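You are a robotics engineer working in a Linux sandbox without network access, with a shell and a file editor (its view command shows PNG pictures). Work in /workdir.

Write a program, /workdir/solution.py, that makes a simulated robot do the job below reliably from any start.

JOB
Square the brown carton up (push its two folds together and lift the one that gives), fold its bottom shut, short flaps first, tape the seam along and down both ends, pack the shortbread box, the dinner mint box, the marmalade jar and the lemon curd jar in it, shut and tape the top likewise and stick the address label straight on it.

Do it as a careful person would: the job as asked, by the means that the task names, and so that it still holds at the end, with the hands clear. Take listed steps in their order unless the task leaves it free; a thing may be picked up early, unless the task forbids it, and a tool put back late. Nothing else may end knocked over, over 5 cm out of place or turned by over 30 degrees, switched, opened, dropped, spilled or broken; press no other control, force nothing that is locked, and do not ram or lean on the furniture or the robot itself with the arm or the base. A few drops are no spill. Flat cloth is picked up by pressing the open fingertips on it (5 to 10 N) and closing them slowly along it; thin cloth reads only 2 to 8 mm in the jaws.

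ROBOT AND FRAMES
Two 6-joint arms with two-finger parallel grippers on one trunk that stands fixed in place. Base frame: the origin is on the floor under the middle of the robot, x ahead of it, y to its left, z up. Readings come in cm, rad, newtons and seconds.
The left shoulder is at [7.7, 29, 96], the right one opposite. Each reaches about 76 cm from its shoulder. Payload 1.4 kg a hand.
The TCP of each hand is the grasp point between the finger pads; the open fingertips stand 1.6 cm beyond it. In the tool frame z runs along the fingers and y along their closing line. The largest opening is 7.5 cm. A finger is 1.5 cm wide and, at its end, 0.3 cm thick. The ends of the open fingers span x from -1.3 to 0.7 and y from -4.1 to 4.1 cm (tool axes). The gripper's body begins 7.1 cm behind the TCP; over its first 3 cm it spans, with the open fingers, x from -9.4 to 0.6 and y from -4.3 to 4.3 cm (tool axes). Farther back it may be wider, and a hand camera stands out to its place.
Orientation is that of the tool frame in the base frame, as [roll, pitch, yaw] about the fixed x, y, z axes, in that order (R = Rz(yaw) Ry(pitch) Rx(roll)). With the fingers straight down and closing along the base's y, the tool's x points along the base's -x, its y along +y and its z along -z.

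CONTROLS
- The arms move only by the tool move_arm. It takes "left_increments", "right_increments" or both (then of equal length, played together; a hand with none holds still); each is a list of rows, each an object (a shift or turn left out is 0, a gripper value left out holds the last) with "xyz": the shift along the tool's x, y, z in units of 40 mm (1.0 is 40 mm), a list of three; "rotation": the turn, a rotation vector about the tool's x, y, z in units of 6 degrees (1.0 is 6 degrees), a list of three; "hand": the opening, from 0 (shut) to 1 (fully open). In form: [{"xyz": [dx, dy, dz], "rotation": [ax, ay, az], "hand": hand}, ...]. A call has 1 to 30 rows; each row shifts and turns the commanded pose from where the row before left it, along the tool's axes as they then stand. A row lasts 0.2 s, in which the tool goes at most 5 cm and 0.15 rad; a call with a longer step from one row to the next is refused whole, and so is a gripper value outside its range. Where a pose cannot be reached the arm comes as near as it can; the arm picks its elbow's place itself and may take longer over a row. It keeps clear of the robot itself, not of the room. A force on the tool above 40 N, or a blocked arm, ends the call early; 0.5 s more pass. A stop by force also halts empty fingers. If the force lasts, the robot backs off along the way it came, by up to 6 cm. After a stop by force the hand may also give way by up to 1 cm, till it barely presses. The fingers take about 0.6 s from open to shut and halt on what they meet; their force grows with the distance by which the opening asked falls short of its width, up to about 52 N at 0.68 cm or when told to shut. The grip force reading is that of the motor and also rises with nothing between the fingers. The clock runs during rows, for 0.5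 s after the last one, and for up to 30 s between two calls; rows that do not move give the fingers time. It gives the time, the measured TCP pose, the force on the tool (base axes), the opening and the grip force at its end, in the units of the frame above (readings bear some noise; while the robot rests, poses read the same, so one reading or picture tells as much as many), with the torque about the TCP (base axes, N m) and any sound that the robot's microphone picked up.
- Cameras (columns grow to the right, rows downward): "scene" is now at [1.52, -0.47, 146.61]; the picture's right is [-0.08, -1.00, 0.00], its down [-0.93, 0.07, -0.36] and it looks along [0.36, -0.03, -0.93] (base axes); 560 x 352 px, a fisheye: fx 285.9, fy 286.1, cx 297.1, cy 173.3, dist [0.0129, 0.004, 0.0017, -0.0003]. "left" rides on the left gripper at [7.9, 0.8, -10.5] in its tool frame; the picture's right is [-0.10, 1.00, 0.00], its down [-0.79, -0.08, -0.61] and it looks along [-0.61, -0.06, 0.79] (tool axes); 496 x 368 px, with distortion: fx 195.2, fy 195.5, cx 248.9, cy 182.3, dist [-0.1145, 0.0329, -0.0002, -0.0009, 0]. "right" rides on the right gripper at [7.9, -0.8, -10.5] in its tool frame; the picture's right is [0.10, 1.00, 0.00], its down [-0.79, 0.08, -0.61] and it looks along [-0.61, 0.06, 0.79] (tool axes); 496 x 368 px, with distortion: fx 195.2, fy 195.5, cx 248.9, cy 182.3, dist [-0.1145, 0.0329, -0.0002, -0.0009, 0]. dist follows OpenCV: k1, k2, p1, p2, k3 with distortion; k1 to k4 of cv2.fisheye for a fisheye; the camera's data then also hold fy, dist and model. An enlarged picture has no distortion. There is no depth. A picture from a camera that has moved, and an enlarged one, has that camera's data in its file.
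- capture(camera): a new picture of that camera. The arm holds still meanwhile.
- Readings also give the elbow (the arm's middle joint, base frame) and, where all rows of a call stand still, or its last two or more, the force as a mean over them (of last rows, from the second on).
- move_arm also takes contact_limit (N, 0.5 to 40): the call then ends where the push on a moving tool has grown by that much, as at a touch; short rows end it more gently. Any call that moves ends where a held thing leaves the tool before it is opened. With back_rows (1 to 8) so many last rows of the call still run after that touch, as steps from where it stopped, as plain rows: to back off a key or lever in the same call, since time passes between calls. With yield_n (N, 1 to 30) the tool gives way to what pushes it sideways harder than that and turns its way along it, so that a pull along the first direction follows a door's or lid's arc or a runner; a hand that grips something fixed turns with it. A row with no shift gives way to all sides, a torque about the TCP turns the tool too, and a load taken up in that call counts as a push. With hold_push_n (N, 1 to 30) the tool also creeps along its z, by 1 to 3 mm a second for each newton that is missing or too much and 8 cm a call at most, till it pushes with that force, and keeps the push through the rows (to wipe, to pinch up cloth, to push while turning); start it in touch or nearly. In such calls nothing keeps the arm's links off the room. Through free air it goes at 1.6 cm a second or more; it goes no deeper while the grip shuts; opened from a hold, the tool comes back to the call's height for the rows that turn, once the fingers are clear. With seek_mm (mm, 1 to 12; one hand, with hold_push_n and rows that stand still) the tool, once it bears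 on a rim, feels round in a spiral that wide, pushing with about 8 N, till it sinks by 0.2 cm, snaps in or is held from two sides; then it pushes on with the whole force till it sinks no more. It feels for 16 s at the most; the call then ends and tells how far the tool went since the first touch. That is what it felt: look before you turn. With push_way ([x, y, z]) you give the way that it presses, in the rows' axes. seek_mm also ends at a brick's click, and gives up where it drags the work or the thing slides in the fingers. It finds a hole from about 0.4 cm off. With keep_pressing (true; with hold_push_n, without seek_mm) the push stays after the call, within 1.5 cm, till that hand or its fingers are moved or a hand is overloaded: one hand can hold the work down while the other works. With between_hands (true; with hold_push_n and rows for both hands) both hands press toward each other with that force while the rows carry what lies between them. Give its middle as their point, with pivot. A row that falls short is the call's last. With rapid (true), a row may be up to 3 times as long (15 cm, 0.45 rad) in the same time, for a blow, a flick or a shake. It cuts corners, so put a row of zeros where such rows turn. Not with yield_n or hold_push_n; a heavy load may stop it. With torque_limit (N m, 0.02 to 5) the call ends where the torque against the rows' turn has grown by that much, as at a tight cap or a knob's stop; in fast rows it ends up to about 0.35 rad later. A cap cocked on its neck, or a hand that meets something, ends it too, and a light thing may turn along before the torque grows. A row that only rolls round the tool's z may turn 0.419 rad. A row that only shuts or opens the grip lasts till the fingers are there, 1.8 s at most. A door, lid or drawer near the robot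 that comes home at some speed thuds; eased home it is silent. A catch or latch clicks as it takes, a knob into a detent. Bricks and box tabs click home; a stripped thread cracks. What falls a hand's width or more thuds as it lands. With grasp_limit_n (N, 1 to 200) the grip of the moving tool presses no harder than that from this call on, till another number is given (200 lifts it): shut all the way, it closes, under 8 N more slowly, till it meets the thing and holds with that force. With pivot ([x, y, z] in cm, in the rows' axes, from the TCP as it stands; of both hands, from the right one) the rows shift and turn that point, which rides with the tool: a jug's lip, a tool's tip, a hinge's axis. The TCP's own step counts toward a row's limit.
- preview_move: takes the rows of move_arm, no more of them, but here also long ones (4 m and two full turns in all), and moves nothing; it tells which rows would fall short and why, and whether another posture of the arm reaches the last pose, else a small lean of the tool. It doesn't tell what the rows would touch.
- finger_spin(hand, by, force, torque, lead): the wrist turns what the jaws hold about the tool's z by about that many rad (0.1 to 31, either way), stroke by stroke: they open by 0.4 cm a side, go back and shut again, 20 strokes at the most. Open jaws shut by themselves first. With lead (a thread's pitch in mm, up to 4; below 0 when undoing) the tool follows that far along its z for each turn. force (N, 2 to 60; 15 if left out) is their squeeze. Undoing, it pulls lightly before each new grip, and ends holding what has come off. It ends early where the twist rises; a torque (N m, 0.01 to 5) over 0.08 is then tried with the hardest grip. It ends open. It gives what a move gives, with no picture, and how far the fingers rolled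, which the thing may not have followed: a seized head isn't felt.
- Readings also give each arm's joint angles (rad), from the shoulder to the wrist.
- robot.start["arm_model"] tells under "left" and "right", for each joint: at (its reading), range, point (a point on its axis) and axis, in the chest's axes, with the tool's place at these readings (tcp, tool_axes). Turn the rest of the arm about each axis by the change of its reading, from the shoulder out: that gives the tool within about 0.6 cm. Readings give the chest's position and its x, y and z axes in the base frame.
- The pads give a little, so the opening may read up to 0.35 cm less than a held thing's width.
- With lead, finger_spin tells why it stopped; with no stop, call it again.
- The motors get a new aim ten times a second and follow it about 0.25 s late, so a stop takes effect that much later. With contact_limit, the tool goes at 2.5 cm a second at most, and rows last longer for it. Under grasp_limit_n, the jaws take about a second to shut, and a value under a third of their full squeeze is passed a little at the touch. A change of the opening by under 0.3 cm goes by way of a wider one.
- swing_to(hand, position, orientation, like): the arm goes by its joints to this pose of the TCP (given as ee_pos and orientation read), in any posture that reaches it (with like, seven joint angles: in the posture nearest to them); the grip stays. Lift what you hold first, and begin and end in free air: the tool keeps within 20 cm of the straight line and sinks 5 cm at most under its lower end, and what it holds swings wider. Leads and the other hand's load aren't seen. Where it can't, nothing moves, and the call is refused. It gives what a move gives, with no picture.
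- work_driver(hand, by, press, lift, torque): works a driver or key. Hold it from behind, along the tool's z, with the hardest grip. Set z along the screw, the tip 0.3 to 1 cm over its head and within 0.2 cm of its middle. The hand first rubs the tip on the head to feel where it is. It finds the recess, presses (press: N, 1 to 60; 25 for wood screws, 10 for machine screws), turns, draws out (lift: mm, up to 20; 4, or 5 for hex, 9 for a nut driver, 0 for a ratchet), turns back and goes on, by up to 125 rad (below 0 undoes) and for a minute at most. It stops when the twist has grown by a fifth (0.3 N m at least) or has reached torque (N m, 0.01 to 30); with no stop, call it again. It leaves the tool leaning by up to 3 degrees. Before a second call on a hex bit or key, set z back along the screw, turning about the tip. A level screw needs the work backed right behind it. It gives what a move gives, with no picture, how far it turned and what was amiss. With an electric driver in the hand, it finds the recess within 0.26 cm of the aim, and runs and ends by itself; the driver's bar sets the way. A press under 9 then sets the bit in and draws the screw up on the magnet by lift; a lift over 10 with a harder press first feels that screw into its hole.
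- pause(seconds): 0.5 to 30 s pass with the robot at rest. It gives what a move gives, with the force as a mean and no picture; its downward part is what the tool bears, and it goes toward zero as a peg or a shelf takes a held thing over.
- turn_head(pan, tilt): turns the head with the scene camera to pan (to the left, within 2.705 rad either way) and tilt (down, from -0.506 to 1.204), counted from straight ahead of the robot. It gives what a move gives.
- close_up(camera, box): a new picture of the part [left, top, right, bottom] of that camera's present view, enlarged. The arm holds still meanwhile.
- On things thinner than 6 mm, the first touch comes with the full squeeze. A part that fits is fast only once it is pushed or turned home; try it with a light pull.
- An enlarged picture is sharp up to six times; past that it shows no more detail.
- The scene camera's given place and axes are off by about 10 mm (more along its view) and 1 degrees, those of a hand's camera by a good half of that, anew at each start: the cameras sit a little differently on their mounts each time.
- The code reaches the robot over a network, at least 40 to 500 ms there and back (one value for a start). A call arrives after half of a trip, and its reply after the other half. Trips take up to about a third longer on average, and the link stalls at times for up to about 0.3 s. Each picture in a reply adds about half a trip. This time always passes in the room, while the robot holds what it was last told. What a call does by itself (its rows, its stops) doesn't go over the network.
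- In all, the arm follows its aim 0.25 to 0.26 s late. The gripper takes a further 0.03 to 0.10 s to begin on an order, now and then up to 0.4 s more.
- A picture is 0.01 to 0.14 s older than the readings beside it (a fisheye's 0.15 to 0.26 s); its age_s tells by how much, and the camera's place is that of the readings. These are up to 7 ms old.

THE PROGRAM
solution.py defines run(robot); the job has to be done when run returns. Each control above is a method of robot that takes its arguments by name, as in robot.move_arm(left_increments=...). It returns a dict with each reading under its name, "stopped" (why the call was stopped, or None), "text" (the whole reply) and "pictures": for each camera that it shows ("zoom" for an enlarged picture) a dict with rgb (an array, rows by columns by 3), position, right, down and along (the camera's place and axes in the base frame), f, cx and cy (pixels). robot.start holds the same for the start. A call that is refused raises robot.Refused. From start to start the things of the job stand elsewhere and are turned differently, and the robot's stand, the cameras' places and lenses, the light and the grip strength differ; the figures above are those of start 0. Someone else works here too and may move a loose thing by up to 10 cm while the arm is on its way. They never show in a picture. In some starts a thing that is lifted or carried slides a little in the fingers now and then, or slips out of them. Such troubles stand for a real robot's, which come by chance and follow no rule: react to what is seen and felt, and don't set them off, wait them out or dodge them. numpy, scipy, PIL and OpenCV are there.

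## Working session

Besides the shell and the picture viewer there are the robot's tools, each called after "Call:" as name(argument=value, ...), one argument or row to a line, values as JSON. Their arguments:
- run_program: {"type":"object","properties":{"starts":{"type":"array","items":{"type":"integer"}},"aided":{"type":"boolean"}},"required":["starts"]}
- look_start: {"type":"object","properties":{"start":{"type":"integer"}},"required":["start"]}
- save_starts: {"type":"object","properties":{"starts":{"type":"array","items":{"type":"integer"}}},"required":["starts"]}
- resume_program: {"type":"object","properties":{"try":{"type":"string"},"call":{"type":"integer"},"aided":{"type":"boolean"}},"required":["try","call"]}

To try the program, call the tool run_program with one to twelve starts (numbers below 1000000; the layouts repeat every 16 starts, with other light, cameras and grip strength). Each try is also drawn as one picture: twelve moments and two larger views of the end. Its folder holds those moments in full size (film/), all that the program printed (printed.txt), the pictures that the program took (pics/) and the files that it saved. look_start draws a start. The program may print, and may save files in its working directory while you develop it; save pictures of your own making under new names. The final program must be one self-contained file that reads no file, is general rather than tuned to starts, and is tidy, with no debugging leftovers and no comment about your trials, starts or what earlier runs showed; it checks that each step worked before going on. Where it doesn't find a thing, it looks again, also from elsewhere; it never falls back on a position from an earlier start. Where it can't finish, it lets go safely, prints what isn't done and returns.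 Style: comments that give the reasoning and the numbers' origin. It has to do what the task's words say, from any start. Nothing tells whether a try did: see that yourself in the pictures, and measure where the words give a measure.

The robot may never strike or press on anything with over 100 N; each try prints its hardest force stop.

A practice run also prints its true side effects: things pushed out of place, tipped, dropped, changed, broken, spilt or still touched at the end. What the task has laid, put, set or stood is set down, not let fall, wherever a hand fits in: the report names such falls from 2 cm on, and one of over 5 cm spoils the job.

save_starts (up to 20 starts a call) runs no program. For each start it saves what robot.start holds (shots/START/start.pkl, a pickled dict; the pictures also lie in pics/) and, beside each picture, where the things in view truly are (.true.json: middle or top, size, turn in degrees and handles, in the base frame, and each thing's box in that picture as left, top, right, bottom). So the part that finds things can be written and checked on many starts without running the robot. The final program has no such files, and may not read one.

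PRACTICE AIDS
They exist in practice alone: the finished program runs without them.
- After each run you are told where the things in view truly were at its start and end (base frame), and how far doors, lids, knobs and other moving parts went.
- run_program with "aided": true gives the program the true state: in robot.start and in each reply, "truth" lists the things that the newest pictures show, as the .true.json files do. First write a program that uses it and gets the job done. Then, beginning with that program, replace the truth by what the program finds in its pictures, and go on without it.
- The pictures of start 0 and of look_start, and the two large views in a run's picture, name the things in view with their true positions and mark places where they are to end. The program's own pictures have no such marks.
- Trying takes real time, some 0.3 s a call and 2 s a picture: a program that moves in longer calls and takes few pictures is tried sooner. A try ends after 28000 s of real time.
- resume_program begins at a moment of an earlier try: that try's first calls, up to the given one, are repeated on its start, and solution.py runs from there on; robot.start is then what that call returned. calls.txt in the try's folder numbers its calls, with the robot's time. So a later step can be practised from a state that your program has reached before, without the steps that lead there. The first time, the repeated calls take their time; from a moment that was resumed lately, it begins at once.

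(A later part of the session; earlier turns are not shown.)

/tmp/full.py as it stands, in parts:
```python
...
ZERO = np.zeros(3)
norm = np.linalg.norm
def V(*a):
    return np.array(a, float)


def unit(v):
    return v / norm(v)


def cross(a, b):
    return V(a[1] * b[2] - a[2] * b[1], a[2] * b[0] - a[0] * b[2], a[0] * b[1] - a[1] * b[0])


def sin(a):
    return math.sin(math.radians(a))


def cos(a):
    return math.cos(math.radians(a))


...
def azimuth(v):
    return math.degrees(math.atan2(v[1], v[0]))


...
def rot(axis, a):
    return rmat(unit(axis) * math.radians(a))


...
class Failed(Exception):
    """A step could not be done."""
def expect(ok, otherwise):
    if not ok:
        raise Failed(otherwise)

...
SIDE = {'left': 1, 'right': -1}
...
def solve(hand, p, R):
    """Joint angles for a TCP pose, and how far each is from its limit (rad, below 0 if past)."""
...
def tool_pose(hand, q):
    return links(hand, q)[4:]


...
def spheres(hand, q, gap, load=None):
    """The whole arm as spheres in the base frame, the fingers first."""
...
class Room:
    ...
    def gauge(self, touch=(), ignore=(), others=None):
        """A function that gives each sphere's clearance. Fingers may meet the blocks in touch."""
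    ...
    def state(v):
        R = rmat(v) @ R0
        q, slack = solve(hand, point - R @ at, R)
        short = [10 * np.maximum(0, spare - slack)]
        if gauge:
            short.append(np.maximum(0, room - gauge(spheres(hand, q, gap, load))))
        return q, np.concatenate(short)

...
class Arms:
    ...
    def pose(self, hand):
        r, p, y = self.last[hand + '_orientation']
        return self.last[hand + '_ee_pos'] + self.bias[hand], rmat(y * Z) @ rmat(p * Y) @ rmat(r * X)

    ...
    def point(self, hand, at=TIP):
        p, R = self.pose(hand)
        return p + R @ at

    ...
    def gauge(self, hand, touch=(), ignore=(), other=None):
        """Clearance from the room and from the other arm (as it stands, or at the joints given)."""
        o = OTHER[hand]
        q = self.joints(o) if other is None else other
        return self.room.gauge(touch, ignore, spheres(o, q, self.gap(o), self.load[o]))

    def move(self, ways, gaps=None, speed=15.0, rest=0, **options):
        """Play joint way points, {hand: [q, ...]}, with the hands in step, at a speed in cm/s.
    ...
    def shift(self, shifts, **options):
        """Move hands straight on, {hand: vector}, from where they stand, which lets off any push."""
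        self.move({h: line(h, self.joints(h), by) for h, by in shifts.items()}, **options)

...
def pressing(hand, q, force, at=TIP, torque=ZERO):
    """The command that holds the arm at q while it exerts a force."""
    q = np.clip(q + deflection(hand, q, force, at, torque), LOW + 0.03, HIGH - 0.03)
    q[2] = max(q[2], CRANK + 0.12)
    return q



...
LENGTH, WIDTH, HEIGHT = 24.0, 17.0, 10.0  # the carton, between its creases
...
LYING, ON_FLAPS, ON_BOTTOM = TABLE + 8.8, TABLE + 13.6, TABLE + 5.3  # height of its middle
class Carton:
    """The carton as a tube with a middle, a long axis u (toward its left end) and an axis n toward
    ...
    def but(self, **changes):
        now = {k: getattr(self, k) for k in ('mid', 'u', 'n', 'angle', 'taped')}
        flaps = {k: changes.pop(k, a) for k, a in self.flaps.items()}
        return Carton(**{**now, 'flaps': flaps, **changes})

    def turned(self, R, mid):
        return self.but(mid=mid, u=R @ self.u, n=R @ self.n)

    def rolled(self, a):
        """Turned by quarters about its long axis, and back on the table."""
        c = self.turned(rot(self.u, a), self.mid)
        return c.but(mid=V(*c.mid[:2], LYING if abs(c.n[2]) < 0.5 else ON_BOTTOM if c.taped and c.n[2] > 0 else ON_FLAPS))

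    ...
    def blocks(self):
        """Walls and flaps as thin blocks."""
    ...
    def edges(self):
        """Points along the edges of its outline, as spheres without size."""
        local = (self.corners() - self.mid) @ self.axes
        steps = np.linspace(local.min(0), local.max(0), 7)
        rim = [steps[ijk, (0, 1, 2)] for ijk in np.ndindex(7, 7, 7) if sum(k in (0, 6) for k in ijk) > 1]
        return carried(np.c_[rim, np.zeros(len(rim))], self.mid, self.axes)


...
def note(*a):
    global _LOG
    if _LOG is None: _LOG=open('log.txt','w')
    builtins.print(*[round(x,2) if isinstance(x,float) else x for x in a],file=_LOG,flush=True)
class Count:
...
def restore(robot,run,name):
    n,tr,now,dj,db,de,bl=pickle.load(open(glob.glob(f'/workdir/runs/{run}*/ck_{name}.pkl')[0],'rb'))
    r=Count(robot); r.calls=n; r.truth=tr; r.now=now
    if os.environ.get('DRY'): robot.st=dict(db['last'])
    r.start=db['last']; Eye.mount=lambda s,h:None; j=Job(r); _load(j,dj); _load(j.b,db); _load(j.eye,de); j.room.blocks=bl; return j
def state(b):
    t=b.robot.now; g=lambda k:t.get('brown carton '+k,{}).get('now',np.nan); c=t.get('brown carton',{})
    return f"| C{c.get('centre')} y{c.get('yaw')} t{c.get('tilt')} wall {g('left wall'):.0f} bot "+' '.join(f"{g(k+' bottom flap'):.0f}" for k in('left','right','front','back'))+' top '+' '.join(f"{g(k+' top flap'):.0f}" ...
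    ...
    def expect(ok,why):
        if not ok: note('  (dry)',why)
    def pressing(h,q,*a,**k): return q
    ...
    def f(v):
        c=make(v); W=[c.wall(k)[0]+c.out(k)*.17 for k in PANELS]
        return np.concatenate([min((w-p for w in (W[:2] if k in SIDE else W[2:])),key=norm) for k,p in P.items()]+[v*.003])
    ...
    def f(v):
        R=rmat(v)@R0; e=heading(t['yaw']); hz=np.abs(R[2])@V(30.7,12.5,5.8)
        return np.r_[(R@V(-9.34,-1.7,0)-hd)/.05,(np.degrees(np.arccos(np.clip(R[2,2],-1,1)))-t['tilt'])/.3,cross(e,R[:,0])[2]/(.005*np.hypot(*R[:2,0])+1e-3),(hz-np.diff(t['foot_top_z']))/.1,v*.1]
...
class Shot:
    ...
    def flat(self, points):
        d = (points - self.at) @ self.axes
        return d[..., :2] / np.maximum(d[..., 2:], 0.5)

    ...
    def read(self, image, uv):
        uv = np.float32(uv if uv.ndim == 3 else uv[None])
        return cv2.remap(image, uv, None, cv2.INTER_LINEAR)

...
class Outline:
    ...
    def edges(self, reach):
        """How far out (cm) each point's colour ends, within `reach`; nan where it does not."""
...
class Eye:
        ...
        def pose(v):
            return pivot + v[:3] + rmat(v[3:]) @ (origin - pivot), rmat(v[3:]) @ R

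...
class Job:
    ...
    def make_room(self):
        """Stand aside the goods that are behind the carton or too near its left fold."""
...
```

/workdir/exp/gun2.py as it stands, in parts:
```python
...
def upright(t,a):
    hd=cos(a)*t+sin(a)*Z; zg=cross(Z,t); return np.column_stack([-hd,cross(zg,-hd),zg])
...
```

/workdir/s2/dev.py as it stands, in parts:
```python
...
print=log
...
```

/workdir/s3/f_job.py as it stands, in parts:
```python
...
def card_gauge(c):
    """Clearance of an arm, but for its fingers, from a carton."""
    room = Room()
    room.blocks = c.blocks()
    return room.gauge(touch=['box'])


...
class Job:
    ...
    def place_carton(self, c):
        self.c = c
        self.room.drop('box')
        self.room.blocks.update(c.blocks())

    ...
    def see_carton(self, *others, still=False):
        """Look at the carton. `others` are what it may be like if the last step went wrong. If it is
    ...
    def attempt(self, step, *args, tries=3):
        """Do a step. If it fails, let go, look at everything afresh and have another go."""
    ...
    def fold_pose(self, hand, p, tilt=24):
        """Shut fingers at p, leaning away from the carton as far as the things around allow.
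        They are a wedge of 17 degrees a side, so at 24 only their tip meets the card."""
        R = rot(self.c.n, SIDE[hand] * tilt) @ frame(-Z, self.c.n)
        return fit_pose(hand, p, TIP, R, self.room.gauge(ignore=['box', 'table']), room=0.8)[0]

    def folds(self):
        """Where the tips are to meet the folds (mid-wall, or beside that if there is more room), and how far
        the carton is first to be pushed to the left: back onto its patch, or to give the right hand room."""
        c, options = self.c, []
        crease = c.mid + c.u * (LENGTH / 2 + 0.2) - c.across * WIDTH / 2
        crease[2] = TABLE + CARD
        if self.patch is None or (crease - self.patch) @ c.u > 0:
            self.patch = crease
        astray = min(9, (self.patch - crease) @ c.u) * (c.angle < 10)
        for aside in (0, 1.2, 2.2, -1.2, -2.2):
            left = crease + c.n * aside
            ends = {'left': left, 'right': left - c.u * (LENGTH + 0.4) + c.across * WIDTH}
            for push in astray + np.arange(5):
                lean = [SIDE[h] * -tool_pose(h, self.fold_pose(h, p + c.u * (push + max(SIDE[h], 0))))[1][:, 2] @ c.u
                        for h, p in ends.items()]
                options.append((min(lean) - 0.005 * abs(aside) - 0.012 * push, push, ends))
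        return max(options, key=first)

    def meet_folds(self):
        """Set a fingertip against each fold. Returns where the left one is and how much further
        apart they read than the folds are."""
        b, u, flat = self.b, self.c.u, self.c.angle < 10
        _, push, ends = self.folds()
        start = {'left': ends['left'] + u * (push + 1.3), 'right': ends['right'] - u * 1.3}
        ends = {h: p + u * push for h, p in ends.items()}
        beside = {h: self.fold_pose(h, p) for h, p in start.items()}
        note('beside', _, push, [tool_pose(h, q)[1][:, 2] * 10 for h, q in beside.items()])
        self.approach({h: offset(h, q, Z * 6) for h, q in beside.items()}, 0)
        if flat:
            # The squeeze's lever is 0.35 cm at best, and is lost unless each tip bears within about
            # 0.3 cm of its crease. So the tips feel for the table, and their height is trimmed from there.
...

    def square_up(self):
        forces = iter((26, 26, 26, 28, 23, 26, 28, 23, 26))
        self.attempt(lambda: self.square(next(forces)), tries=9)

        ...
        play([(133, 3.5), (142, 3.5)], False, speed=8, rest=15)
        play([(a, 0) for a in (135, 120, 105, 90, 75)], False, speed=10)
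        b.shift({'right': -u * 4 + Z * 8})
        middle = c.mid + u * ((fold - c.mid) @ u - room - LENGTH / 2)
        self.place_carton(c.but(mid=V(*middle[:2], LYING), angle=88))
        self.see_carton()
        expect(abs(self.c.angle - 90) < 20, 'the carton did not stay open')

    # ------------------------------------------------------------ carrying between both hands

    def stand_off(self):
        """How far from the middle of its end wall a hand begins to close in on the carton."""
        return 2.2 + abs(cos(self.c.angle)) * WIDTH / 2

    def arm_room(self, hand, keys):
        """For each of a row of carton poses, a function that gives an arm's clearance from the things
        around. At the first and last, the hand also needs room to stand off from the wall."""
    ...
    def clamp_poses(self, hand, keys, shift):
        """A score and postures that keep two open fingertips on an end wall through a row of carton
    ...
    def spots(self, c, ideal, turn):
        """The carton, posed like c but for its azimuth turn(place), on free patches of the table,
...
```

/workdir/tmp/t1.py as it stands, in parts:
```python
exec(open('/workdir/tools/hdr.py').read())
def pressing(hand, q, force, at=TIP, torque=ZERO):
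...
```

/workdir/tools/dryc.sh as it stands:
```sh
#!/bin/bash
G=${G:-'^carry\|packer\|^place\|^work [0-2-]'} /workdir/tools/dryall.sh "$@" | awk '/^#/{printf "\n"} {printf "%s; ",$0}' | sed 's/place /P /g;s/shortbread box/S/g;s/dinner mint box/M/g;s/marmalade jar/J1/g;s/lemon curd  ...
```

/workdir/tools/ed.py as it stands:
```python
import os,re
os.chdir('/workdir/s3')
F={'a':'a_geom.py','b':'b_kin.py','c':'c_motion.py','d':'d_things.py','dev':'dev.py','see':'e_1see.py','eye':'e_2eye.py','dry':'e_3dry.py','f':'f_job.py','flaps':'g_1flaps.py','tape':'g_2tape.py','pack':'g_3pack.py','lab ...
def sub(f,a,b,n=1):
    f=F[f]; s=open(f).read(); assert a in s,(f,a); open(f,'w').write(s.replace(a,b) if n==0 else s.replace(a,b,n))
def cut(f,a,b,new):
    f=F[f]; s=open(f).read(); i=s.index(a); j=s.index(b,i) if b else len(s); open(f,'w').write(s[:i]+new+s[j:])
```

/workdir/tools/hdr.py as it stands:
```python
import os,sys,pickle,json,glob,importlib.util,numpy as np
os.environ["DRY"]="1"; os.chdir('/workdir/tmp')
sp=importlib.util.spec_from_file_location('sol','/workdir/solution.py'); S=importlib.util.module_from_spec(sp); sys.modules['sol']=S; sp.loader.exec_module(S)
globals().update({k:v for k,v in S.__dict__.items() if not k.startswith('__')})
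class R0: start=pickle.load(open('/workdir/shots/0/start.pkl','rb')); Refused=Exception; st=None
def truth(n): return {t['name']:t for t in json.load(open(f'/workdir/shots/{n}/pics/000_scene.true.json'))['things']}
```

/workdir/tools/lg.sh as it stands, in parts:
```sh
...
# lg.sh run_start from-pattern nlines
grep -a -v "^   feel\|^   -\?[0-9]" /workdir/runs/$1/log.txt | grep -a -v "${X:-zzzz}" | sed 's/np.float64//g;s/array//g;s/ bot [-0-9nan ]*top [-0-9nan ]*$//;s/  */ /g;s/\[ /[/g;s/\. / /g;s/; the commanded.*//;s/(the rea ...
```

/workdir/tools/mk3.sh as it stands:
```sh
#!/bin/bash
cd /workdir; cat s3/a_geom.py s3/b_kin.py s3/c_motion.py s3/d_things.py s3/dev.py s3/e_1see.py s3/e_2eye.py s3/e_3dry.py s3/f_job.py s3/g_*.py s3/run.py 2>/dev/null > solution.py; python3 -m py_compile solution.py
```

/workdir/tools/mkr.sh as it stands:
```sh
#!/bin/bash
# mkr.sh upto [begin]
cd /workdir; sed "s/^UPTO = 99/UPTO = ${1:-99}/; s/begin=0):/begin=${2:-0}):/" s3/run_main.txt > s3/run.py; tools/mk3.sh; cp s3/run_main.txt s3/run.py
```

```bash
cd /workdir; cat > /tmp/e.py <<'EOF'
exec(open('/workdir/tools/ed.py').read())
sub('f','''    def folds(self):
        """Where the tips are to meet the folds (mid-wall, or beside that if there is more room), and how far
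        the carton is first to be pushed to the left: back onto its patch, or to give the right hand room."""''','''    def folds(self, below):
        """Where the tips are to meet the folds (mid-wall, or beside that if there is more room), and how far
        the carton is first to be pushed to the left: back onto its patch, or to give the right hand room."""''')
sub('f',"ends = {'left': left, 'right': left - c.u * (LENGTH + 0.4) + c.across * WIDTH}","ends = {'left': left, 'right': left - c.u * (LENGTH + 0.4) + c.across * WIDTH - Z * below}")
sub('f',"for push in astray + np.arange(5):","for push in astray + np.arange(5 if c.angle < 10 else 1):")
sub('f','''    def meet_folds(self):
        """Set a fingertip against each fold. Returns where the left one is and how much further
        apart they read than the folds are."""''','''    def meet_folds(self, below):
        """Set the fingers against the folds, the right tip so far below its fold. Returns where the
        left fold is and how much further apart the tips read than the folds are."""''')
sub('f',"_, push, ends = self.folds()","_, push, ends = self.folds(below)")
cut('f',"    def square_up(self):","    # ------------------------------------------------------------ carrying",'''    def between_folds(self, below, slide):
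        """Take the carton by its folds. Returns a function that takes it through (angle, squeeze) keys.
        As it passes upright its bottom is slid to the right by `slide`, and the right tip goes down the wall."""
        b, u = self.b, self.c.u
        fold, span = self.meet_folds(below)

        def postures(a, squeeze, both):
            base = fold - u * np.interp(a, (66, 118), (0, slide))
            wall = Z * sin(a) - u * cos(a)
            low = base + Z * np.interp(a, (40, 66, 100), (0.1, 0.7, 0.9)) + u * span / 2
            high = (base - u * (LENGTH + 0.4 + span / 2) - Z * np.interp(a, (80, 100), (below, 0))
                    + wall * np.interp(a, (80, 105), (WIDTH, 13.5)))
            way = unit(low - high) if both else u * sin(a) + Z * cos(a)
            # Past upright the right finger also bears down along the wall, to hold the tube still.
            along = -wall * np.interp(a, (100, 124), (0, 4.2)) if squeeze else ZERO
            q = {'right': pressing('right', self.fold_pose('right', high), way * squeeze + along)}
            if both:
                q['left'] = pressing('left', self.fold_pose('left', low, max(24, a - 66)), -way * squeeze - Z * (a < 20))
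            return q

        def play(keys, both=True, **options):
            poses = [postures(a, squeeze, both) for a, squeeze in keys]
            b.move({h: [q[h] for q in poses] for h in poses[0]}, **options)
            note(keys[-1], b.point('left') - fold, b.point('right') - fold, [V(*b.last[h + '_force']).round() for h in SIDE], state(b))
            return norm(b.point('left') - b.point('right'))
        return play

    def break_creases(self, force):
        """Squeeze the flat carton's folds together and lift the right one along its arc, nearly upright."""
        b, c = self.b, self.c
        play = self.between_folds(0, 0)
        apart = play([(2, 5)], speed=10, rest=1)
        # The creases creep at first, so the full squeeze is kept up for some seconds.
        play([(2, force)], speed=10)
        play([(6, force), (14, force)], speed=7, rest=14)
        # Opened by 38 degrees, the folds are 2.2 cm nearer than when flat. Nearer still, the
        # right tip has slipped over its fold; if nothing gave, it was too low.
        nearer = apart - play([(15, 12), (26, 8), (38, 5)], speed=7, rest=1)
        note('nearer', nearer, self.tip_height)
        if not DRY and not 1 < nearer < 3.8:
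            self.tip_height += -0.27 if nearer > 3 or self.tip_height > 0.35 else 0.16
            play([(20, 6), (3, 4), (3, -3)], speed=7)
            raise Failed('the fold did not give')
        play([(52, 4), (66, 3), (78, 3), (66, 2), (50, 2), (36, 2), (30, -3)], speed=12)
        b.shift({h: SIDE[h] * c.u * 1.5 + Z * 6 for h in SIDE})
        self.place_carton(c.but(angle=30, mid=c.mid + (c.but(angle=30).across - c.across) * WIDTH / 2))
        self.see_carton()
        expect(self.c.angle > 10, 'the carton fell flat again')

    def square(self, force):
        """A crease gives back about 45 degrees, so the tube is bent on to 135, where it stops. That
        takes a new hold: a tip in the notch of the fold cannot slide down the wall, one below it can."""
        self.make_room()
        if self.c.angle < 10:
            self.break_creases(force)
        b, c = self.b, self.c
        if abs(c.angle - 90) < 20:
            return
        # The leaning tube is to stay over the patch of table that the flat carton covered.
        crease = c.mid + c.u * LENGTH / 2 - c.across * WIDTH / 2
        slide = 12 if self.patch is None else np.clip(12 + (crease - self.patch) @ c.u, 0, 12)
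        play = self.between_folds(min(2.0, WIDTH * sin(c.angle) / 2), slide)
        play([(a, 4 if a < 60 else 2.8) for a in (22, 38, 52, 66, 80) if a > c.angle], speed=10)
        play([(a, 2.8) for a in (92, 103, 114, 124)], speed=10)
        play([(124, 3.5)], False)
        b.shift({'left': -b.pose('left')[1][:, 2] * 14 + Z * 4}, speed=20)
        play([(133, 3.5), (142, 3.5)], False, speed=8, rest=15)
        play([(a, 0) for a in (135, 120, 105, 90, 75)], False, speed=10)
        b.shift({'right': -c.u * 4 + Z * 8})
        self.place_carton(c.but(mid=V(*(crease - c.u * (slide + LENGTH / 2 - 2))[:2], LYING), angle=88))
        self.see_carton()
        expect(abs(self.c.angle - 90) < 20, 'the carton did not stay open')

    def square_up(self):
        forces = iter((26, 26, 26, 28, 23, 26, 28, 23, 26))
        self.attempt(lambda: self.square(next(forces)), tries=9)

''')
EOF
python3 /tmp/e.py; tools/mk3.sh; W=70 G='FAILED\|CRASH\|AGAIN\|DONE' tools/dryc.sh 11;  tools/mkr.sh 1 "('067_start11', 0)"
```

```text
#11 dry ok 676 s 260 calls; DONE; 
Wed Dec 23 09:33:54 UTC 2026
```

Call:
resume_program(
  try="067_start11",
  call=11,
  aided=true,
)

```text
start 11: the program ran to its end; ended at 93 s after 52 calls; force stops 0; side effects: none; picture: runs/070_start11/film.png
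truly, at the start (base frame, cm): brown carton middle [34.1, -9.7, 74.2], turned -94.0 degrees; shortbread box middle [25.5, 15.2, 75.8], turned 85.0 degrees; brown carton inside top [29.6, -9.4, 82.8], turned -94.0 degrees; dinner mint box middle [55.0, -18.7, 75.5], turned -160.0 degrees; marmalade jar middle [50.3, 8.7, 77.0], turned -68.0 degrees; lemon curd jar middle [38.4, 19.2, 77.0], turned 102.0 degrees; address label middle [61.2, -34.6, 81.5], turned -88.0 degrees; microwave timer dial middle [48.0, 36.6, 100.7], turned to 0.0 degrees (shut 0.0, open 300.0); brown carton back wall middle [33.0, -26.6, 75.2], turned to 178.0 degrees (shut 90.0, open 0.0); microwave power dial middle [48.0, 36.6, 110.4], turned to 180.0 degrees (shut 0.0, open 180.0); brown carton back top flap middle [42.3, -27.3, 75.2], turned to 0.0 degrees (shut 90.0, open 0.0); brown carton back bottom flap middle [23.6, -26.0, 75.2], turned to 0.0 degrees (shut 90.0, open 0.0); brown carton left wall middle [34.3, -6.2, 74.9], turned to 2.0 degrees (shut 90.0, open 0.0); brown carton front top flap middle [43.5, -10.3, 74.2], turned to 0.0 degrees (shut 90.0, open 0.0); brown carton front bottom flap middle [24.7, -9.1, 74.2], turned to 0.0 degrees (shut 90.0, open 0.0); brown carton left top flap middle [43.3, -6.8, 74.9], turned to 0.0 degrees (shut 90.0, open 0.0)
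truly, at the end (base frame, cm): brown carton middle [32.9, -20.0, 74.2], turned -94.0 degrees; shortbread box middle [25.5, 15.2, 75.8], turned 85.0 degrees; dinner mint box middle [49.0, 19.7, 75.5], turned -159.0 degrees; marmalade jar middle [50.3, 8.7, 77.0], turned -68.0 degrees; lemon curd jar middle [38.4, 19.2, 77.0], turned 102.0 degrees; address label middle [61.2, -34.6, 81.5], turned -88.0 degrees; brown carton left wall middle [33.7, -8.1, 82.9], turned to 88.5 degrees (shut 90.0, open 0.0); brown carton back wall middle [32.8, -20.5, 91.5], turned to 91.5 degrees (shut 90.0, open 0.0); brown carton right wall middle [32.0, -32.4, 82.9], turned to 88.5 degrees (shut 90.0, open 0.0); brown carton left top flap middle [42.6, -8.8, 82.9], turned to 0.8 degrees (shut 90.0, open 0.0); brown carton left bottom flap middle [24.7, -7.5, 82.9], turned to 0.0 degrees (shut 90.0, open 0.0); brown carton back top flap middle [42.2, -21.1, 91.5], turned to -0.0 degrees (shut 90.0, open 0.0); brown carton right top flap middle [41.0, -33.0, 82.8], turned to -0.0 degrees (shut 90.0, open 0.0); brown carton back bottom flap middle [23.5, -19.8, 91.5], turned to 0.0 degrees (shut 90.0, open 0.0); brown carton right bottom flap middle [23.0, -31.8, 82.8], turned to -0.0 degrees (shut 90.0, open 0.0); brown carton front top flap middle [42.2, -20.7, 74.2], turned to 0.0 degrees (shut 90.0, open 0.0)
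truly, parts that move: microwave timer dial turns from 0 (shut) to 300 (open) degrees: 0 at the start, 0 to 0 on the way, 0 at the end; brown carton back wall turns from 90 (shut) to 0 (open) degrees: 178 at the start, 45 to 178 on the way, 91.5 at the end; microwave power dial turns from 0 (shut) to 180 (open) degrees: 180 at the start, 180 to 180 on the way, 180 at the end; brown carton back top flap turns from 90 (shut) to 0 (open) degrees: 0 at the start, 0 to 0 on the way, -0 at the end; brown carton back bottom flap turns from 90 (shut) to 0 (open) degrees: 0 at the start, 0 to 0 on the way, 0 at the end; brown carton left wall turns from 90 (shut) to 0 (open) degrees: 2 at the start, 2 to 135 on the way, 88.5 at the end; brown carton front top flap turns from 90 (shut) to 0 (open) degrees: 0 at the start, 0 to 0 on the way, 0 at the end; brown carton front bottom flap turns from 90 (shut) to 0 (open) degrees: 0 at the start, 0 to 0 on the way, 0 at the end
The carton is packed, taped and labelled.
```

```bash
cd /workdir; f() { grep -av 'feel\|anchor\|^   [-0-9]' | sed 's/np.float64//g;s/array//g;s/ bot [-0-9nan ]*top [-0-9nan ]*$//;s/  */ /g;s/\. / /g;s/\.,/,/g;s/\[ /[/g' | cut -c1-${1:-150}; }; grep -a -A60 'nearer' runs/070_start11/log.txt | f | head -14; echo; grep -a -A80 'ckpt 6' runs/067_start9/log.txt | grep -a 'place\|AGAIN\|pack\|see#' | f 110 | head -22; cat s3/g_1flaps.py
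```

```text
nearer 1.9 -0.05
(30, -3) [-0.1 0.7 -0.1] [-2.2 -40.2 8.3] [([-2, 1, 2.]), ([-2, 2, 0.])] | C[33.9, -9.6, 74.2] y-93.0 t0 wall 16
 see#46 0.81 [33.7 -18 76.3] 87 n0 a14 [-1, -1, 1, 0] | err [0.3 -0.2 -0.4] 0 a16 [0, 0, 0, 0] res 0.0
beside 0.41 0.0 [([-0.2, -4.1, -9.1]), ([0.2, 4.1, -9.1])]
 approach 0.84 0.02
squeeze {'left': ([0 , 0 , 0.4]), 'right': ([0 , 0 , -0.1])} -0.73
(80, 2.8) [-0.1 -3.8 1 ] [-1.6 -30 14.4] [([-3, 5, -0.]), ([-1, -1, -1.])] | C[33.6, -13.5, 74.9] y-92.0 t2 wall 86
(124, 2.8) [-0.3 -12.6 1.7] [-1.3 -29.2 10.7] [([-1, 2, -4.]), ([-1, -2, 4.])] | C[32.8, -21.5, 75.4] y-94.0 t6 wall 130
(124, 3.5) [-0.3 -12.6 1.6] [-1.4 -29.1 10.7] [([0, 1, -0.]), ([2, -4, 1.])] | C[32.8, -21.5, 75.4] y-94.0 t6 wall 131
(142, 3.5) [0.8 -0.1 11.7] [-1.1 -27.2 8.9] [([2, 3, -2.]), ([-0, -7, 12.])] | C[33.0, -20.8, 74.4] y-94.0 t1 wall 135
(75, 0) [0.4 -0.3 12.2] [-1.7 -30.6 14.1] [([2, 1, -0.]), ([-2, 2, -1.])] | C[32.8, -20.0, 74.2] y-94.0 t0 wall 108
 see#63 0.94 [32.9 -19.9 82.8] 86 n0 a91 [0, 1, 1, 0] | err [0 0.2 -0.1] 0 a89 [0, 0, 0, 0] res 0.0
== ckpt 1 call 63 t 92.7
DONE

 see#223 0.95 [43.6 -10.1 79 ] 89 n1 a90 [0, 0, 2, 1] | err [0.1 -0.1 -0.2] 0 a90 [1, 0, 2, 1] res 0.1
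place shortbread box left 5.08 [62.8 18.8 75.8] [38 11.7 75.8]
place shortbread box left 6.17 [38.1 12.3 75.8] [38 11.7 75.8]
place shortbread box left 4.08 [38.2 12.2 75.8] [38 9.2 75.8]
AGAIN pack the shortbread box cannot be taken
 see#268 0.96 [43.6 -10.1 79 ] 89 n1 a90 [2, 0, 2, 1] | err [0.2 -0.1 -0.2] 0 a90 [2, 0, 1, 1] res 0.1
 see#275 0.96 [43.6 -10.1 79 ] 89 n1 a90 [2, 0, 2, 2] | err [0.2 -0.1 -0.2] 0 a90 [2, 0, 1, 1] res 0.1
pack shortbread box right [(-0.8, 'box floor', 57), (-0.5, 'table', 57)] [(0.6, 'box flap far', 27), (2.7, 'bo
packed shortbread box (([-2.2, 4.5, -7.6]), 3)
 see#292 0.96 [44.6 -10.4 79 ] 91 n1 a90 [3, 0, 2, 1] | err [0.2 -0.2 -0.2] -0 a90 [3, 0, 0, 1] res 0.1
place dinner mint box left 3.68 [52.7 31.2 75.5] [38 11.7 75.5]
place dinner mint box left 3.68 [37.9 12.2 75.5] [38 11.7 75.5]
pack dinner mint box right [(-0.8, 'box floor', 57), (-0.5, 'table', 57)] [(1.6, 'box flap near', 11), (2.7, '
packed dinner mint box (([-0.8, -2 , -7.9]), 3)
 see#332 0.94 [44.6 -10.4 79 ] 91 n1 a90 [3, 0, 0, 1] | err [0.2 -0.2 -0.2] -0 a90 [3, 0, -2, 1] res 0.1
place marmalade jar left 7.37 [39.2 28.4 77 ] [47 16.7 77 ]
pack marmalade jar right [(0.1, 'box flap left', 31), (0.4, 'box flap far', 29)] [(0.8, 'box flap left', 57), 
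packed marmalade jar (([7.7, 3.2, -6.3]), 0)
 see#360 0.93 [44.6 -10.3 79 ] 91 n1 a90 [-1, 0, 0, 2] | err [0.1 -0.1 -0.2] 0 a90 [-1, 0, -2, 1] res 0.1
pack lemon curd jar right [(-0.1, 'box flap near', 13), (0.3, 'box wall near', 11)] [(0.8, 'box flap near', 7)
packed lemon curd jar (([7.5, -4 , -6.3]), 0)
 see#374 0.95 [44.6 -10.3 79 ] 91 n1 a90 [-1, 0, 0, 2] | err [0.1 -0.1 -0.2] 0 a90 [-1, 0, -2, 1] res 0.1

    # ------------------------------------------------------------ the flaps

    def fold_short(self, over):
        """Both hands fold the end flaps in together, so that the light carton stays put. A crease
        gives back about 45 degrees, so they are bent on past shut, to the angle `over`."""
        b, c = self.b, self.c

        def pose(hand, a, off=0.45, force=0.0):
            hinge, along, normal = c.flap(hand, a)
            R = camera_out(-c.out(hand), np.interp(a, (0, 90, 150), (55, 42, 25)))
            q = fit_pose(hand, hinge + along * 6.1 + normal * off, TIP, R, weight=np.array([normal, c.w, 8 * along]))[0]
            return pressing(hand, q, -normal * force)

        self.approach({h: pose(h, c.flaps[h], 3) for h in SIDE}, 5)
        b.move({h: [pose(h, c.flaps[h])] + [pose(h, a, force=np.interp(k, (0, 5), (2, 4.5)))
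                                            for k, a in enumerate(np.linspace(c.flaps[h], over, 7)[1:])]
                for h in SIDE}, speed=9, rest=8)
        note('short', over, state(b))
        b.move({h: [pose(h, over - 30), pose(h, over - 55, 1.5), pose(h, over - 75, 4)] for h in SIDE}, speed=12)
        self.place_carton(c.but(left=over - 45, right=over - 45))
        c = self.see_carton(self.c.but(left=0), self.c.but(right=0))
        expect(min(c.flaps['left'], c.flaps['right']) > 45, 'a short flap did not stay folded')

    def edge_pose(self, k, a, up=0.0, down=0.0, inward=0.0):
        """A hand's finger laid level across the top edge of a long flap at angle a. Bearing down on
        the edge and drawing it over keeps the carton from sliding, as a push from the side would not."""
        c, hand = self.c, 'left' if k == 'far' else 'right'
        hinge, along, _ = c.flap(k, a)
        way = -c.u * SIDE[hand] * cos(40) - c.out(k) * sin(40)
        q = fit_pose(hand, hinge + along * FLAP + c.u * SIDE[hand] * 7 + Z * up, FINGER_EDGE, camera_in(way, 40),
                     weight=np.array([6 * cross(way, Z), 2 * way, Z]))[0]
        return pressing(hand, q, -Z * down - c.out(k) * inward, FINGER_EDGE)

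    def fold_long(self, k, hold_short):
        """Fold a long flap flat; it springs back to about 45 degrees. It would jam against the edges
        of the short flaps, so the right hand's finger, laid level, holds those down at first."""
        b, c = self.b, self.c
        hand, a0 = 'left' if k == 'far' else 'right', c.flaps[k]
        goals = {hand: self.edge_pose(k, a0, 4)}
        if hold_short:
            # Turned 8 degrees off the seam, the wrist stays out of the far flap's way.
            bar = fit_pose('right', c.at(0, -2.4, 0), FINGER_BAR, camera_in(rot(Z, -8) @ c.u, 40),
                           weight=np.array([8 * c.w, 3 * c.u, 3 * Z]))[0]
            goals['right'] = offset('right', bar, Z * 6)
        self.approach(goals, 0)
        if hold_short:
            b.move({'right': [offset('right', bar, Z * 3), pressing('right', bar, -Z * 4, FINGER_BAR)]}, speed=8)
            note('bar', state(b), b.point('right', FINGER_BAR) - c.at(0, -3, 0))
        b.move({hand: [self.edge_pose(k, a0, down=2), self.edge_pose(k, a0, down=8)]
                + [self.edge_pose(k, a, 0, 9, 2) for a in (12, 25, 40) if a > a0]}, speed=8)
        note(k, 40, state(b), b.point(hand, FINGER_EDGE) - c.at())
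        if hold_short:
            b.move({'right': line('right', bar, Z * 3 - c.u * 3) + [offset('right', bar, Z * 8 - c.u * 15)]}, speed=18)
        b.move({hand: [self.edge_pose(k, a, 0, 7) for a in (55, 70, 82, 90)]}, speed=8, rest=4)
        note(k, 90, state(b), b.point(hand, FINGER_EDGE) - c.at())
        b.move({hand: [self.edge_pose(k, 70, 0.5), self.edge_pose(k, 50, 1.5), self.edge_pose(k, 40, 5)]}, speed=12)
        self.place_carton(c.but(left=88, right=88, **{k: 45}))
        self.rest()
        expect(self.see_carton(self.c.but(**{k: 0})).flaps[k] > 25, f'the {k} flap did not stay folded')

    def fold_flaps(self, over):
        self.see_carton()
        self.attempt(self.fold_short, over)
        self.attempt(self.to_work)
        self.attempt(self.fold_long, 'far', True)
        self.attempt(self.fold_long, 'near', False)
```

```bash
cd /workdir; cat > tools/f.sh <<'EOF'
#!/bin/bash
grep -av 'feel\|anchor\|^   [-0-9]' | sed 's/np.float64//g;s/array//g;s/  */ /g;s/\. / /g;s/\.,/,/g;s/\[ /[/g;s/ res [0-9.]*$//' | cut -c1-${1:-150}
EOF
chmod +x tools/f.sh; grep -a -A60 'ckpt 10' runs/067_start9/log.txt | grep -a 'short\|^bar\|^far\|^near' | sed 's/bot [-0-9nan ]*top/top/' | tools/f.sh 120 | head -14; echo; grep -a -A22 'ckpt 5' runs/067_start11/log.txt | grep -a 'carry\|see#\|AGAIN' | tools/f.sh 80; echo; grep -a -A12 'ckpt 13' runs/067_start10/log.txt | tools/f.sh 120; cat s3/g_4label.py
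```

```text
short 117 | C[53.2, -10.1, 79.2] y-90.0 t90 wall 89 top 113 122 -1 1
bar | C[53.9, -9.3, 79.2] y-52.0 t90 wall 89 top 92 94 -1 1 [0.6 0.6 0.2]
far 40 | C[53.9, -9.3, 79.2] y-52.0 t90 wall 89 top 92 94 15 1 [-0.9 8.4 8.7]
far 90 | C[54.0, -10.9, 79.2] y-53.0 t90 wall 89 top 84 81 20 1 [-1.5 6.4 8.4]
bar | C[53.7, -10.8, 79.2] y-52.0 t90 wall 89 top 91 92 6 1 [0.5 0.5 0.3]
far 40 | C[53.8, -10.8, 79.2] y-52.0 t90 wall 89 top 90 92 17 1 [-1.1 8.2 8.6]
far 90 | C[53.9, -11.9, 79.2] y-53.0 t90 wall 89 top 85 83 26 1 [-2 6.3 8.1]
bar | C[53.9, -11.9, 79.2] y-53.0 t90 wall 89 top 92 93 9 1 [0.5 0.5 0.2]
far 40 | C[53.9, -11.8, 79.2] y-53.0 t90 wall 89 top 91 93 17 1 [-0.8 8.2 8.6]
far 90 | C[53.9, -11.8, 79.2] y-52.0 t90 wall 89 top 87 85 38 1 [-3.1 6.5 7.2]
near 40 | C[53.9, -11.9, 79.2] y-52.0 t90 wall 89 top 87 87 42 43 [2.1 -7.1 7 ]
near 90 | C[53.9, -11.9, 79.2] y-52.0 t90 wall nan top 90 90 42 90 [4.4 -5.5 1.4]

carry [34 -14 82.8] 88 0.17 [7.5, 0]
 see#188 1.02 [35 -13.6 82.6] 88 n0 a90 [4, 1, 2, 5] | err [0 0.2 -0.2] 0 a90 [1
carry [38 -10 82.6] 94 0.18 [0, 7.5]
 see#195 0.99 [37.9 -9.7 82.6] 95 n0 a90 [3, 1, 2, 5] | err [0 0.2 -0.2] -0 a90 
AGAIN stand_up the arms cannot move the carton to any free place
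 see#200 0.97 [37.9 -9.7 82.6] 95 n0 a90 [2, 1, 2, 5] | err [0.1 0.1 -0.3] -0 a9
carry [38 -10 82.6] 94 0.18 [0, 7.5]
 see#213 1.02 [37.9 -9.4 82.6] 94 n0 a90 [4, 1, 2, 5] | err [0 0.2 -0.2] -0 a90 
carry [36 -6 79.3] 88 0.06 [0, 7.5]
 see#221 0.89 [36.1 -6 79 ] 86 n1 a90 [0, 0, 3, 1] | err [0.1 -0.2 -0.3] -0 a90 

== ckpt 13 call 372 t 848.3
 see#373 0.91 [42.9 -20.9 78.9] 119 n1 a90 [90, 92, 90, 88] | err [-0 0.1 -0.3] -1 a90 [90, 90, 90, 90]
carry [40 -16 78.9] 125 0.18 [7.5, 0]
 approach 0.95 0.25
clamped [([-4.9, 10.9, 2.5]), ([6 , -11.1, 1.3])] | C[51.2, -17.0, 79.2] y-62.0 t90 wall 89 bot 90 90 nan nan top 90 90 
carried [([-5.3, 9.5, 2.6]), ([7.8, -11.3, 1.3])] | C[48.6, -12.2, 79.2] y-56.0 t90 wall 89 bot 90 90 nan nan top 90 90 
 see#380 0.89 [41.3 -16.9 78.9] 124 n1 a90 [90, 92, 90, 87] | err [-0.1 0 -0.3] -0 a90 [90, 90, 90, 90]
label grip 1.57 48 [11.8 -11.8 89.4]
label below 0.96 [-0.2 0.8 -0.9] [0.2 -0 -0.6]
label held 0.0 [0 0 0.] 58.0 -360.0
AGAIN take_label the label is not in the hand
 see#391 0.90 [41.2 -16.9 78.9] 124 n1 a90 [90, 91, 90, 88] | err [-0.1 0 -0.3] -0 a90 [90, 90, 90, 90]
label grip 1.09 48 [11.8 -11.8 89.4]

    # ------------------------------------------------------------ the label

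    def label_grip(self):
        """The room (cm) that the right hand has to pinch the label's overhang, its tilt, and how it is
        turned from there: as level and as straight on as the things in front of the feeder allow."""
        mid, way = self.poses['label'][0], self.poses['label'][1][:, 0]
        gauge, options = self.room.gauge(ignore=['label']), []
        for tilt, skew, side in product((68, 58, 48), (0, 15, -15, 30, -30, 45, -45), (90, -90)):
            turn = rot(Z, side) @ rot(Y, skew)
            R, spare = camera_out(way, tilt) @ turn, 2.5
            for back in (0, 4):
                q, slack = solve('right', mid - way * LABEL_PINCH - R @ (TIP + Z * back), R)
                spare = min(spare, 15 * slack.min(), gauge(spheres('right', q, 4.5)).min())
            if min(solve('right', *self.laying_pose(turn, slope))[1].min() for slope in (58, 10)) > 0.05:
                options.append((spare + (tilt - 68) / 30 - abs(skew) / 40, spare, tilt, turn))
        return max(options, key=first, default=(-9, -9, 0, I3))[1:]

    def held_end(self, slope):
        """Where the fingertips hold the label when its free end is at its place on the near half of the top."""
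        c = self.c
        return c.at(LABEL[0] / 2, LABEL_PLACE, 0.7) + (Z * sin(slope) - c.u * cos(slope)) * (2 * LABEL_PINCH + 1.5)

    def laying_pose(self, turn, slope, shift=ZERO, lean=I3):
        R = lean @ camera_out(self.c.u, 44) @ turn
        return self.held_end(slope) + shift - R @ TIP, R

    def clear_feeder(self):
        """The carton is higher than the feeder. If it leaves the hand no room there, slide it aside."""
        was, room, options = self.c, self.label_grip()[0], []
        if room < 0.9:
            for c in self.spots(was, was.mid[:2], work_turn)[:160:3]:
                self.place_carton(c)
                options.append((min(self.label_grip()[0], 1.3), c))
            self.place_carton(was)
            good = max([k for k, _ in options] + [room])
            if good > room + 0.4:
                self.bring_carton(lambda: [c for k, c in options if k > good - 0.2], 0)
                self.rest()

    def take_label(self):
        """Pinch the label, peel it off its feeder and hold it 3 cm over its place. Returns how the hand is turned."""
        b = self.b
        self.see('label')
        self.clear_feeder()
        spare, tilt, turn = self.label_grip()
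        note('label grip', spare, tilt, np.degrees(rvec(turn)))
        mid, axes = self.poses['label']
        way = axes[:, 0]
        R = camera_out(way, tilt) @ turn
        q = reach('right', mid - way * LABEL_PINCH, R, TIP)
        b.travel({'right': offset('right', q, -R[:, 2] * 4)}, 4.5)
        support, seen, _ = self.eye.label(mid, axes, 'right')
        lag = tool_pose('right', b.told['right'])[0] - b.pose('right')[0]
        note('label below', support, seen - mid, lag)
        expect(support > 0.4 and norm(seen - mid) < 3.5, 'the label is not before the fingers')
        q = offset('right', q, seen - mid + lag + way * 0.3)
        b.move({'right': [offset('right', q, -R[:, 2] * k) for k in (4, 2, 0)]}, speed=5)
        b.grip('right', 0, grasp_limit_n=200)
        b.move({'right': [offset('right', q, Z * z - way * z / 3) for z in (2, 5, 9, 13)]}, speed=8)
        b.load['right'] = carried(np.array([(0, 0, z, 3.5) for z in (4, 9)]), ZERO, turn.T @ rot(Z, 90))
        try:
            b.travel({'right': reach('right', *self.laying_pose(turn, 58, Z * 3))})
        finally:
            b.load['right'] = None
        expect(self.see_held_label(58)[0] > 0.4, 'the label is not in the hand')
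        return turn

    def see_held_label(self, slope):
        along = self.c.u * cos(slope) - Z * sin(slope)
        guess = self.held_end(slope) + Z * 3 + along * LABEL_PINCH
        found = self.eye.label(guess, frame(cross(along, cross(Z, along)), along))
        note('label held', found[0], found[1] - guess, math.degrees(math.asin(-found[2][2, 0])), azimuth(found[2][:, 1]) - 90 - azimuth(self.c.u))
        return found

    def stick_label(self):
        """Set the label's free end down first, then lower the held end along its arc. The left hand
        presses it on, so that it leaves the right one's finger, and dabs it down all along."""
        self.see_carton()
        turn = self.attempt(self.take_label)
        b, c = self.b, self.c
        slope, shift, lean = 58, ZERO, I3
        for _ in range(2):
            support, mid, axes = self.see_held_label(slope)
            if support > 0.5:
                shift = shift + self.held_end(slope) + Z * 3 - (mid - axes[:, 0] * LABEL_PINCH)
                lean = rmat(cross(axes[:, 1], cross(Z, c.u))) @ lean
                slope = np.clip(math.degrees(math.asin(-axes[2, 0])), 45, 70)
            b.move({'right': [reach('right', *self.laying_pose(turn, slope, shift + Z * 3, lean))]}, speed=6)
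        b.move({'right': [reach('right', *self.laying_pose(turn, a, shift, lean)) for a in np.linspace(slope, 10, 5)]}, speed=5)

        def dab(u):
            q = fit_pose('left', c.at(u, LABEL_PLACE, 0.7), TIP, camera_out(-c.u, 40), weight=np.array([8 * c.u, c.w, 3 * Z]))[0]
            return [offset('left', q, Z * 2.2), q, pressing('left', q, -Z * 7)]

        b.travel({'left': offset('left', dab(3.5)[0], Z * 2)}, 4)
        b.move({'left': dab(3.5)}, speed=6)
        b.grip('right', 1.2)
        b.move({'right': [offset('right', b.told['right'], by) for by in (-c.u * 2.5, Z * 4 - c.u * 7)]}, speed=5)
        self.rest(['right'])
        b.move({'left': dab(3.5)[1::-1] + [q for u in (1, -1.5, -4.3, 4.8) for d in [dab(u)] for q in d + d[::-1]]}, speed=8)
        self.rest()
        c = self.see_carton()
        support, mid, axes = self.eye.label(c.at(0, LABEL_PLACE, 0.7), c.axes)
        note('label end', support, (mid - c.at()) @ np.column_stack([c.u, c.w, Z]), azimuth(axes[:, 0]) - azimuth(c.u), b.robot.now.get('address label'))
        expect(support > 0.4 and axes[:, 0] @ c.u > cos(8), 'the label is not seen straight on the carton')
```

```bash
cd /workdir; for d in runs/06[1357]_start*; do grep -a '^bar\|^far 40\|^far 90' $d/log.txt | python3 -c "
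import sys,re,numpy as np
o=[]
for l in sys.stdin:
    m=re.search(r'C\[(.*?)\] y(\S+) .* bot (.*) top (.*?) \[(.*)\]',l)
    if not m: continue
    C=[float(x) for x in m[1].split(',')]; top=C[2]<82; a=np.radians(float(m[2])+180); v=[float(x) for x in m[5].split()]
    u=np.array([np.cos(a),np.sin(a)]); w=np.array([u[1],-u[0]]); f=(m[4] if top else m[3]).split()
    if top and l.startswith('far'): o.append(f'{l[4:6]}: {f[2]} w{v[:2]@w:.1f} z{v[2]}')
    elif top: o.append(f'| x{C[0]:.0f},{C[1]:.0f} bar {f[0]},{f[1]}')
if o: print('$d'[5:],*o)
"; done; cat > /tmp/t.py <<'EOF'
exec(open('/workdir/tools/hdr.py').read())
j=restore(R0(),'067_start11',5)
c=j.c; j.place_carton(Carton(c.mid, c.u, -c.n, taped=True))
c=j.c.but(angle=90); c=c.rolled(90 if c.n @ cross(Z, c.u) > -0.7 else -90)
for at,az in ((V(35,-13.6),88),(V(37.9,-9.7),95)):
  k=c.turned(rot(Z,az-azimuth(c.u)),V(*at,c.mid[2])); j.place_carton(k); print('n',k.n)
  g=k.rolled(90 if k.n @ cross(Z, k.u) > -0.7 else -90)
  goals=j.spots(g,V(35,-2),lambda p:88); gauge=j.room.gauge(ignore=['box','table'])
  for goal in (goals[:6]+goals[6:70:4])[::2]:
    keys=j.way(goal,2.0); clear=[gauge(k.edges()).min() for k in keys]
    print(goal.mid[:2],round(min(clear),1),[round(f(h,keys,-Z*.8)[0],2) for h in SIDE for f in (j.clamp_poses,j.pivot_poses)])
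print({k:v[0][:2].round() for k,v in j.room.blocks.items() if not k.startswith(('box','wall'))})
EOF
tools/mk3.sh; python3 /tmp/t.py | sed 's/np.float64//g;s/array//g'
```

```text
061_start3 | x50,-11 bar 93,93 40: 43 w2.5 z6.4 90: 90 w0.1 z1.2
061_start6 | x51,-12 bar 88,89 40: 45 w0.1 z6.8 90: 90 w-1.3 z1.0
063_start2 | x47,-14 bar 88,91 40: 44 w2.2 z6.8 90: 88 w-0.4 z1.3
065_start7 | x48,-14 bar 92,95 40: 31 w3.5 z7.8 90: 90 w-0.4 z1.5
065_start8 | x42,-14 bar 96,92 40: 46 w2.4 z6.4 90: 90 w0.2 z1.1
067_start10 | x50,-17 bar 92,89 40: 42 w2.4 z6.8 90: 90 w-0.1 z1.4
067_start11 | x50,-0 bar 93,92 40: 26 w4.2 z7.8 90: 90 w-0.2 z1.5
067_start4 | x42,-10 bar 93,94 40: 42 w2.6 z6.7 90: 90 w-0.2 z1.5
067_start9 | x54,-9 bar 92,94 40: 15 w4.5 z8.7 90: 20 w2.7 z8.4 | x54,-11 bar 91,92 40: 17 w4.2 z8.6 90: 26 w2.2 z8.1 | x54,-12 bar 92,93 40: 17 w4.3 z8.6 90: 38 w1.6 z7.2
n [-1.  0.  0.]
[34. -6.] 1.3 [-0.02, 0.2, 0.03, 0.2]
[32. -6.] 0.6 [0.05, 0.2, 0.03, 0.2]
[36. -8.] 1.9 [-0.04, 0.2, 0.03, 0.2]
[38. -8.] 2.0 [-0.02, 0.2, 0.03, 0.2]
[ 36. -12.] 1.9 [-0.01, 0.2, 0.01, 0.2]
[ 40. -12.] 3.2 [-0.02, 0.2, 0.02, 0.2]
[ 42. -12.] 3.5 [-0.04, 0.2, 0.03, 0.2]
[ 36. -18.] 1.9 [0.05, 0.2, -0.01, 0.2]
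[ 36. -20.] 1.9 [0.05, 0.2, -0.04, 0.2]
[ 30. -20.] -0.1 [0.05, 0.2, 0.01, 0.2]
[ 44. -18.] 2.8 [0.05, 0.2, -0.05, 0.2]
n [-1.  -0.1  0. ]
[34. -6.] 2.9 [-0.02, 0.2, 0.02, 0.2]
[32. -6.] 2.3 [-0.02, 0.2, 0.02, 0.2]
[36. -8.] 2.6 [-0.03, 0.2, 0.02, 0.2]
[38. -8.] 2.0 [-0.02, 0.2, 0.02, 0.2]
[ 36. -12.] 3.7 [-0.02, 0.2, 0.01, 0.2]
[ 40. -12.] 5.1 [-0.03, 0.2, 0.02, 0.2]
[ 42. -12.] 5.4 [-0.05, 0.2, 0.02, 0.2]
[ 36. -18.] 3.7 [-0.02, 0.2, -0.01, 0.2]
[ 36. -20.] 3.7 [-0.02, 0.2, -0.04, 0.2]
[ 30. -20.] 1.5 [-0.02, 0.2, 0.01, 0.2]
[ 44. -18.] 2.4 [-0.02, 0.2, -0.05, 0.2]
{'deck': ([4., 0.]), 'pole': ([-4.,  0.]), 'table': ([ 50., -18.]), 'label feeder': ([ 62., -35.]), 'shortbread box': ([25., 15.]), 'marmalade jar': ([50.,  9.]), 'lemon curd jar': ([38., 19.]), 'dinner mint box': ([49., 19.]), 'gun body': ([ 44., -50.]), 'gun handle': ([ 29., -56.])}
```

```bash
cd /workdir; cat > /tmp/t.py <<'EOF'
exec(open('/workdir/tools/hdr.py').read())
j=restore(R0(),'067_start11',5)
c=j.c; j.place_carton(Carton(c.mid, c.u, -c.n, taped=True))
c0=j.c.but(angle=90)
for sgn in (90,-90):
 c=c0.rolled(sgn)
 for at,az in ((V(35,-13.6),88),(V(38,-9.7),90),(V(44,-9.7),90)):
  k=c.turned(rot(Z,az-azimuth(c.u)),V(*at,c.mid[2])); j.place_carton(k); print('n',k.n,at)
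  g=k.rolled(sgn)
  for gx in (34,38,43):
    goal=g.turned(rot(Z,88-az),V(gx,-7,g.mid[2])); keys=j.way(goal,2.0); o=[]
    for h in SIDE:
      sc,qs=j.clamp_poses(h,keys,-Z*.8); o.append(round(sc,2))
      if qs and gx==38:
        w=[]
        for q,kk,ga in zip(qs,keys,j.arm_room(h,keys)):
            s=spheres(h,q,7.5); sl=solve(h,*tool_pose(h,q))[1]
            w+= [(sl.min(),'j%d'%sl.argmin(),len(w)//3),(ga(s).min()/10,'g%d'%ga(s).argmin(),len(w)//3),((card_gauge(kk)(s).min()-2)/10,'c',len(w)//3)]
        o.append([(round(a,2),b,n) for a,b,n in sorted(w)[:2]])
    print('  ',gx,*o)
EOF
python3 /tmp/t.py | sed 's/np.float64//g;s/array//g'
```

```text
n [-1.  0.  0.] [ 35.  -13.6]
   34 -0.02 0.03
   38 -0.02 [(-0.24, 'g54', 8), (-0.13, 'g15', 7)] 0.03 [(0.03, 'g15', 8), (0.06, 'j4', 0)]
   43 -0.07 0.03
n [-1.  0.  0.] [38.  -9.7]
   34 -0.02 0.07
   38 -0.02 [(-0.24, 'g54', 8), (-0.13, 'g15', 7)] 0.07 [(0.07, 'c', 0), (0.07, 'c', 1)]
   43 -0.07 0.07
n [-1.  0.  0.] [44.  -9.7]
   34 -0.02 0.07
   38 -0.06 [(-0.27, 'g15', 8), (-0.23, 'g15', 7)] 0.07 [(0.07, 'c', 0), (0.07, 'c', 1)]
   43 -0.07 0.07
n [ 1. -0. -0.] [ 35.  -13.6]
   34 -0.01 -0.04
   38 -0.04 [(-0.3, 'g56', 8), (-0.09, 'g56', 7)] 0.03 [(0.03, 'j3', 1), (0.06, 'g13', 8)]
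   43 -0.02 0.03
n [ 1.  0. -0.] [38.  -9.7]
   34 -0.02 -0.06
   38 -0.04 [(-0.3, 'g56', 8), (-0.09, 'g56', 7)] 0.03 [(0.03, 'j3', 1), (0.06, 'g13', 8)]
   43 -0.02 0.03
n [ 1.  0. -0.] [44.  -9.7]
   34 -0.04 -0.08
   38 -0.04 [(-0.3, 'g56', 8), (-0.09, 'g56', 7)] -0.05 [(-0.11, 'g13', 8), (-0.04, 'j3', 8)]
   43 -0.02 -0.05
```

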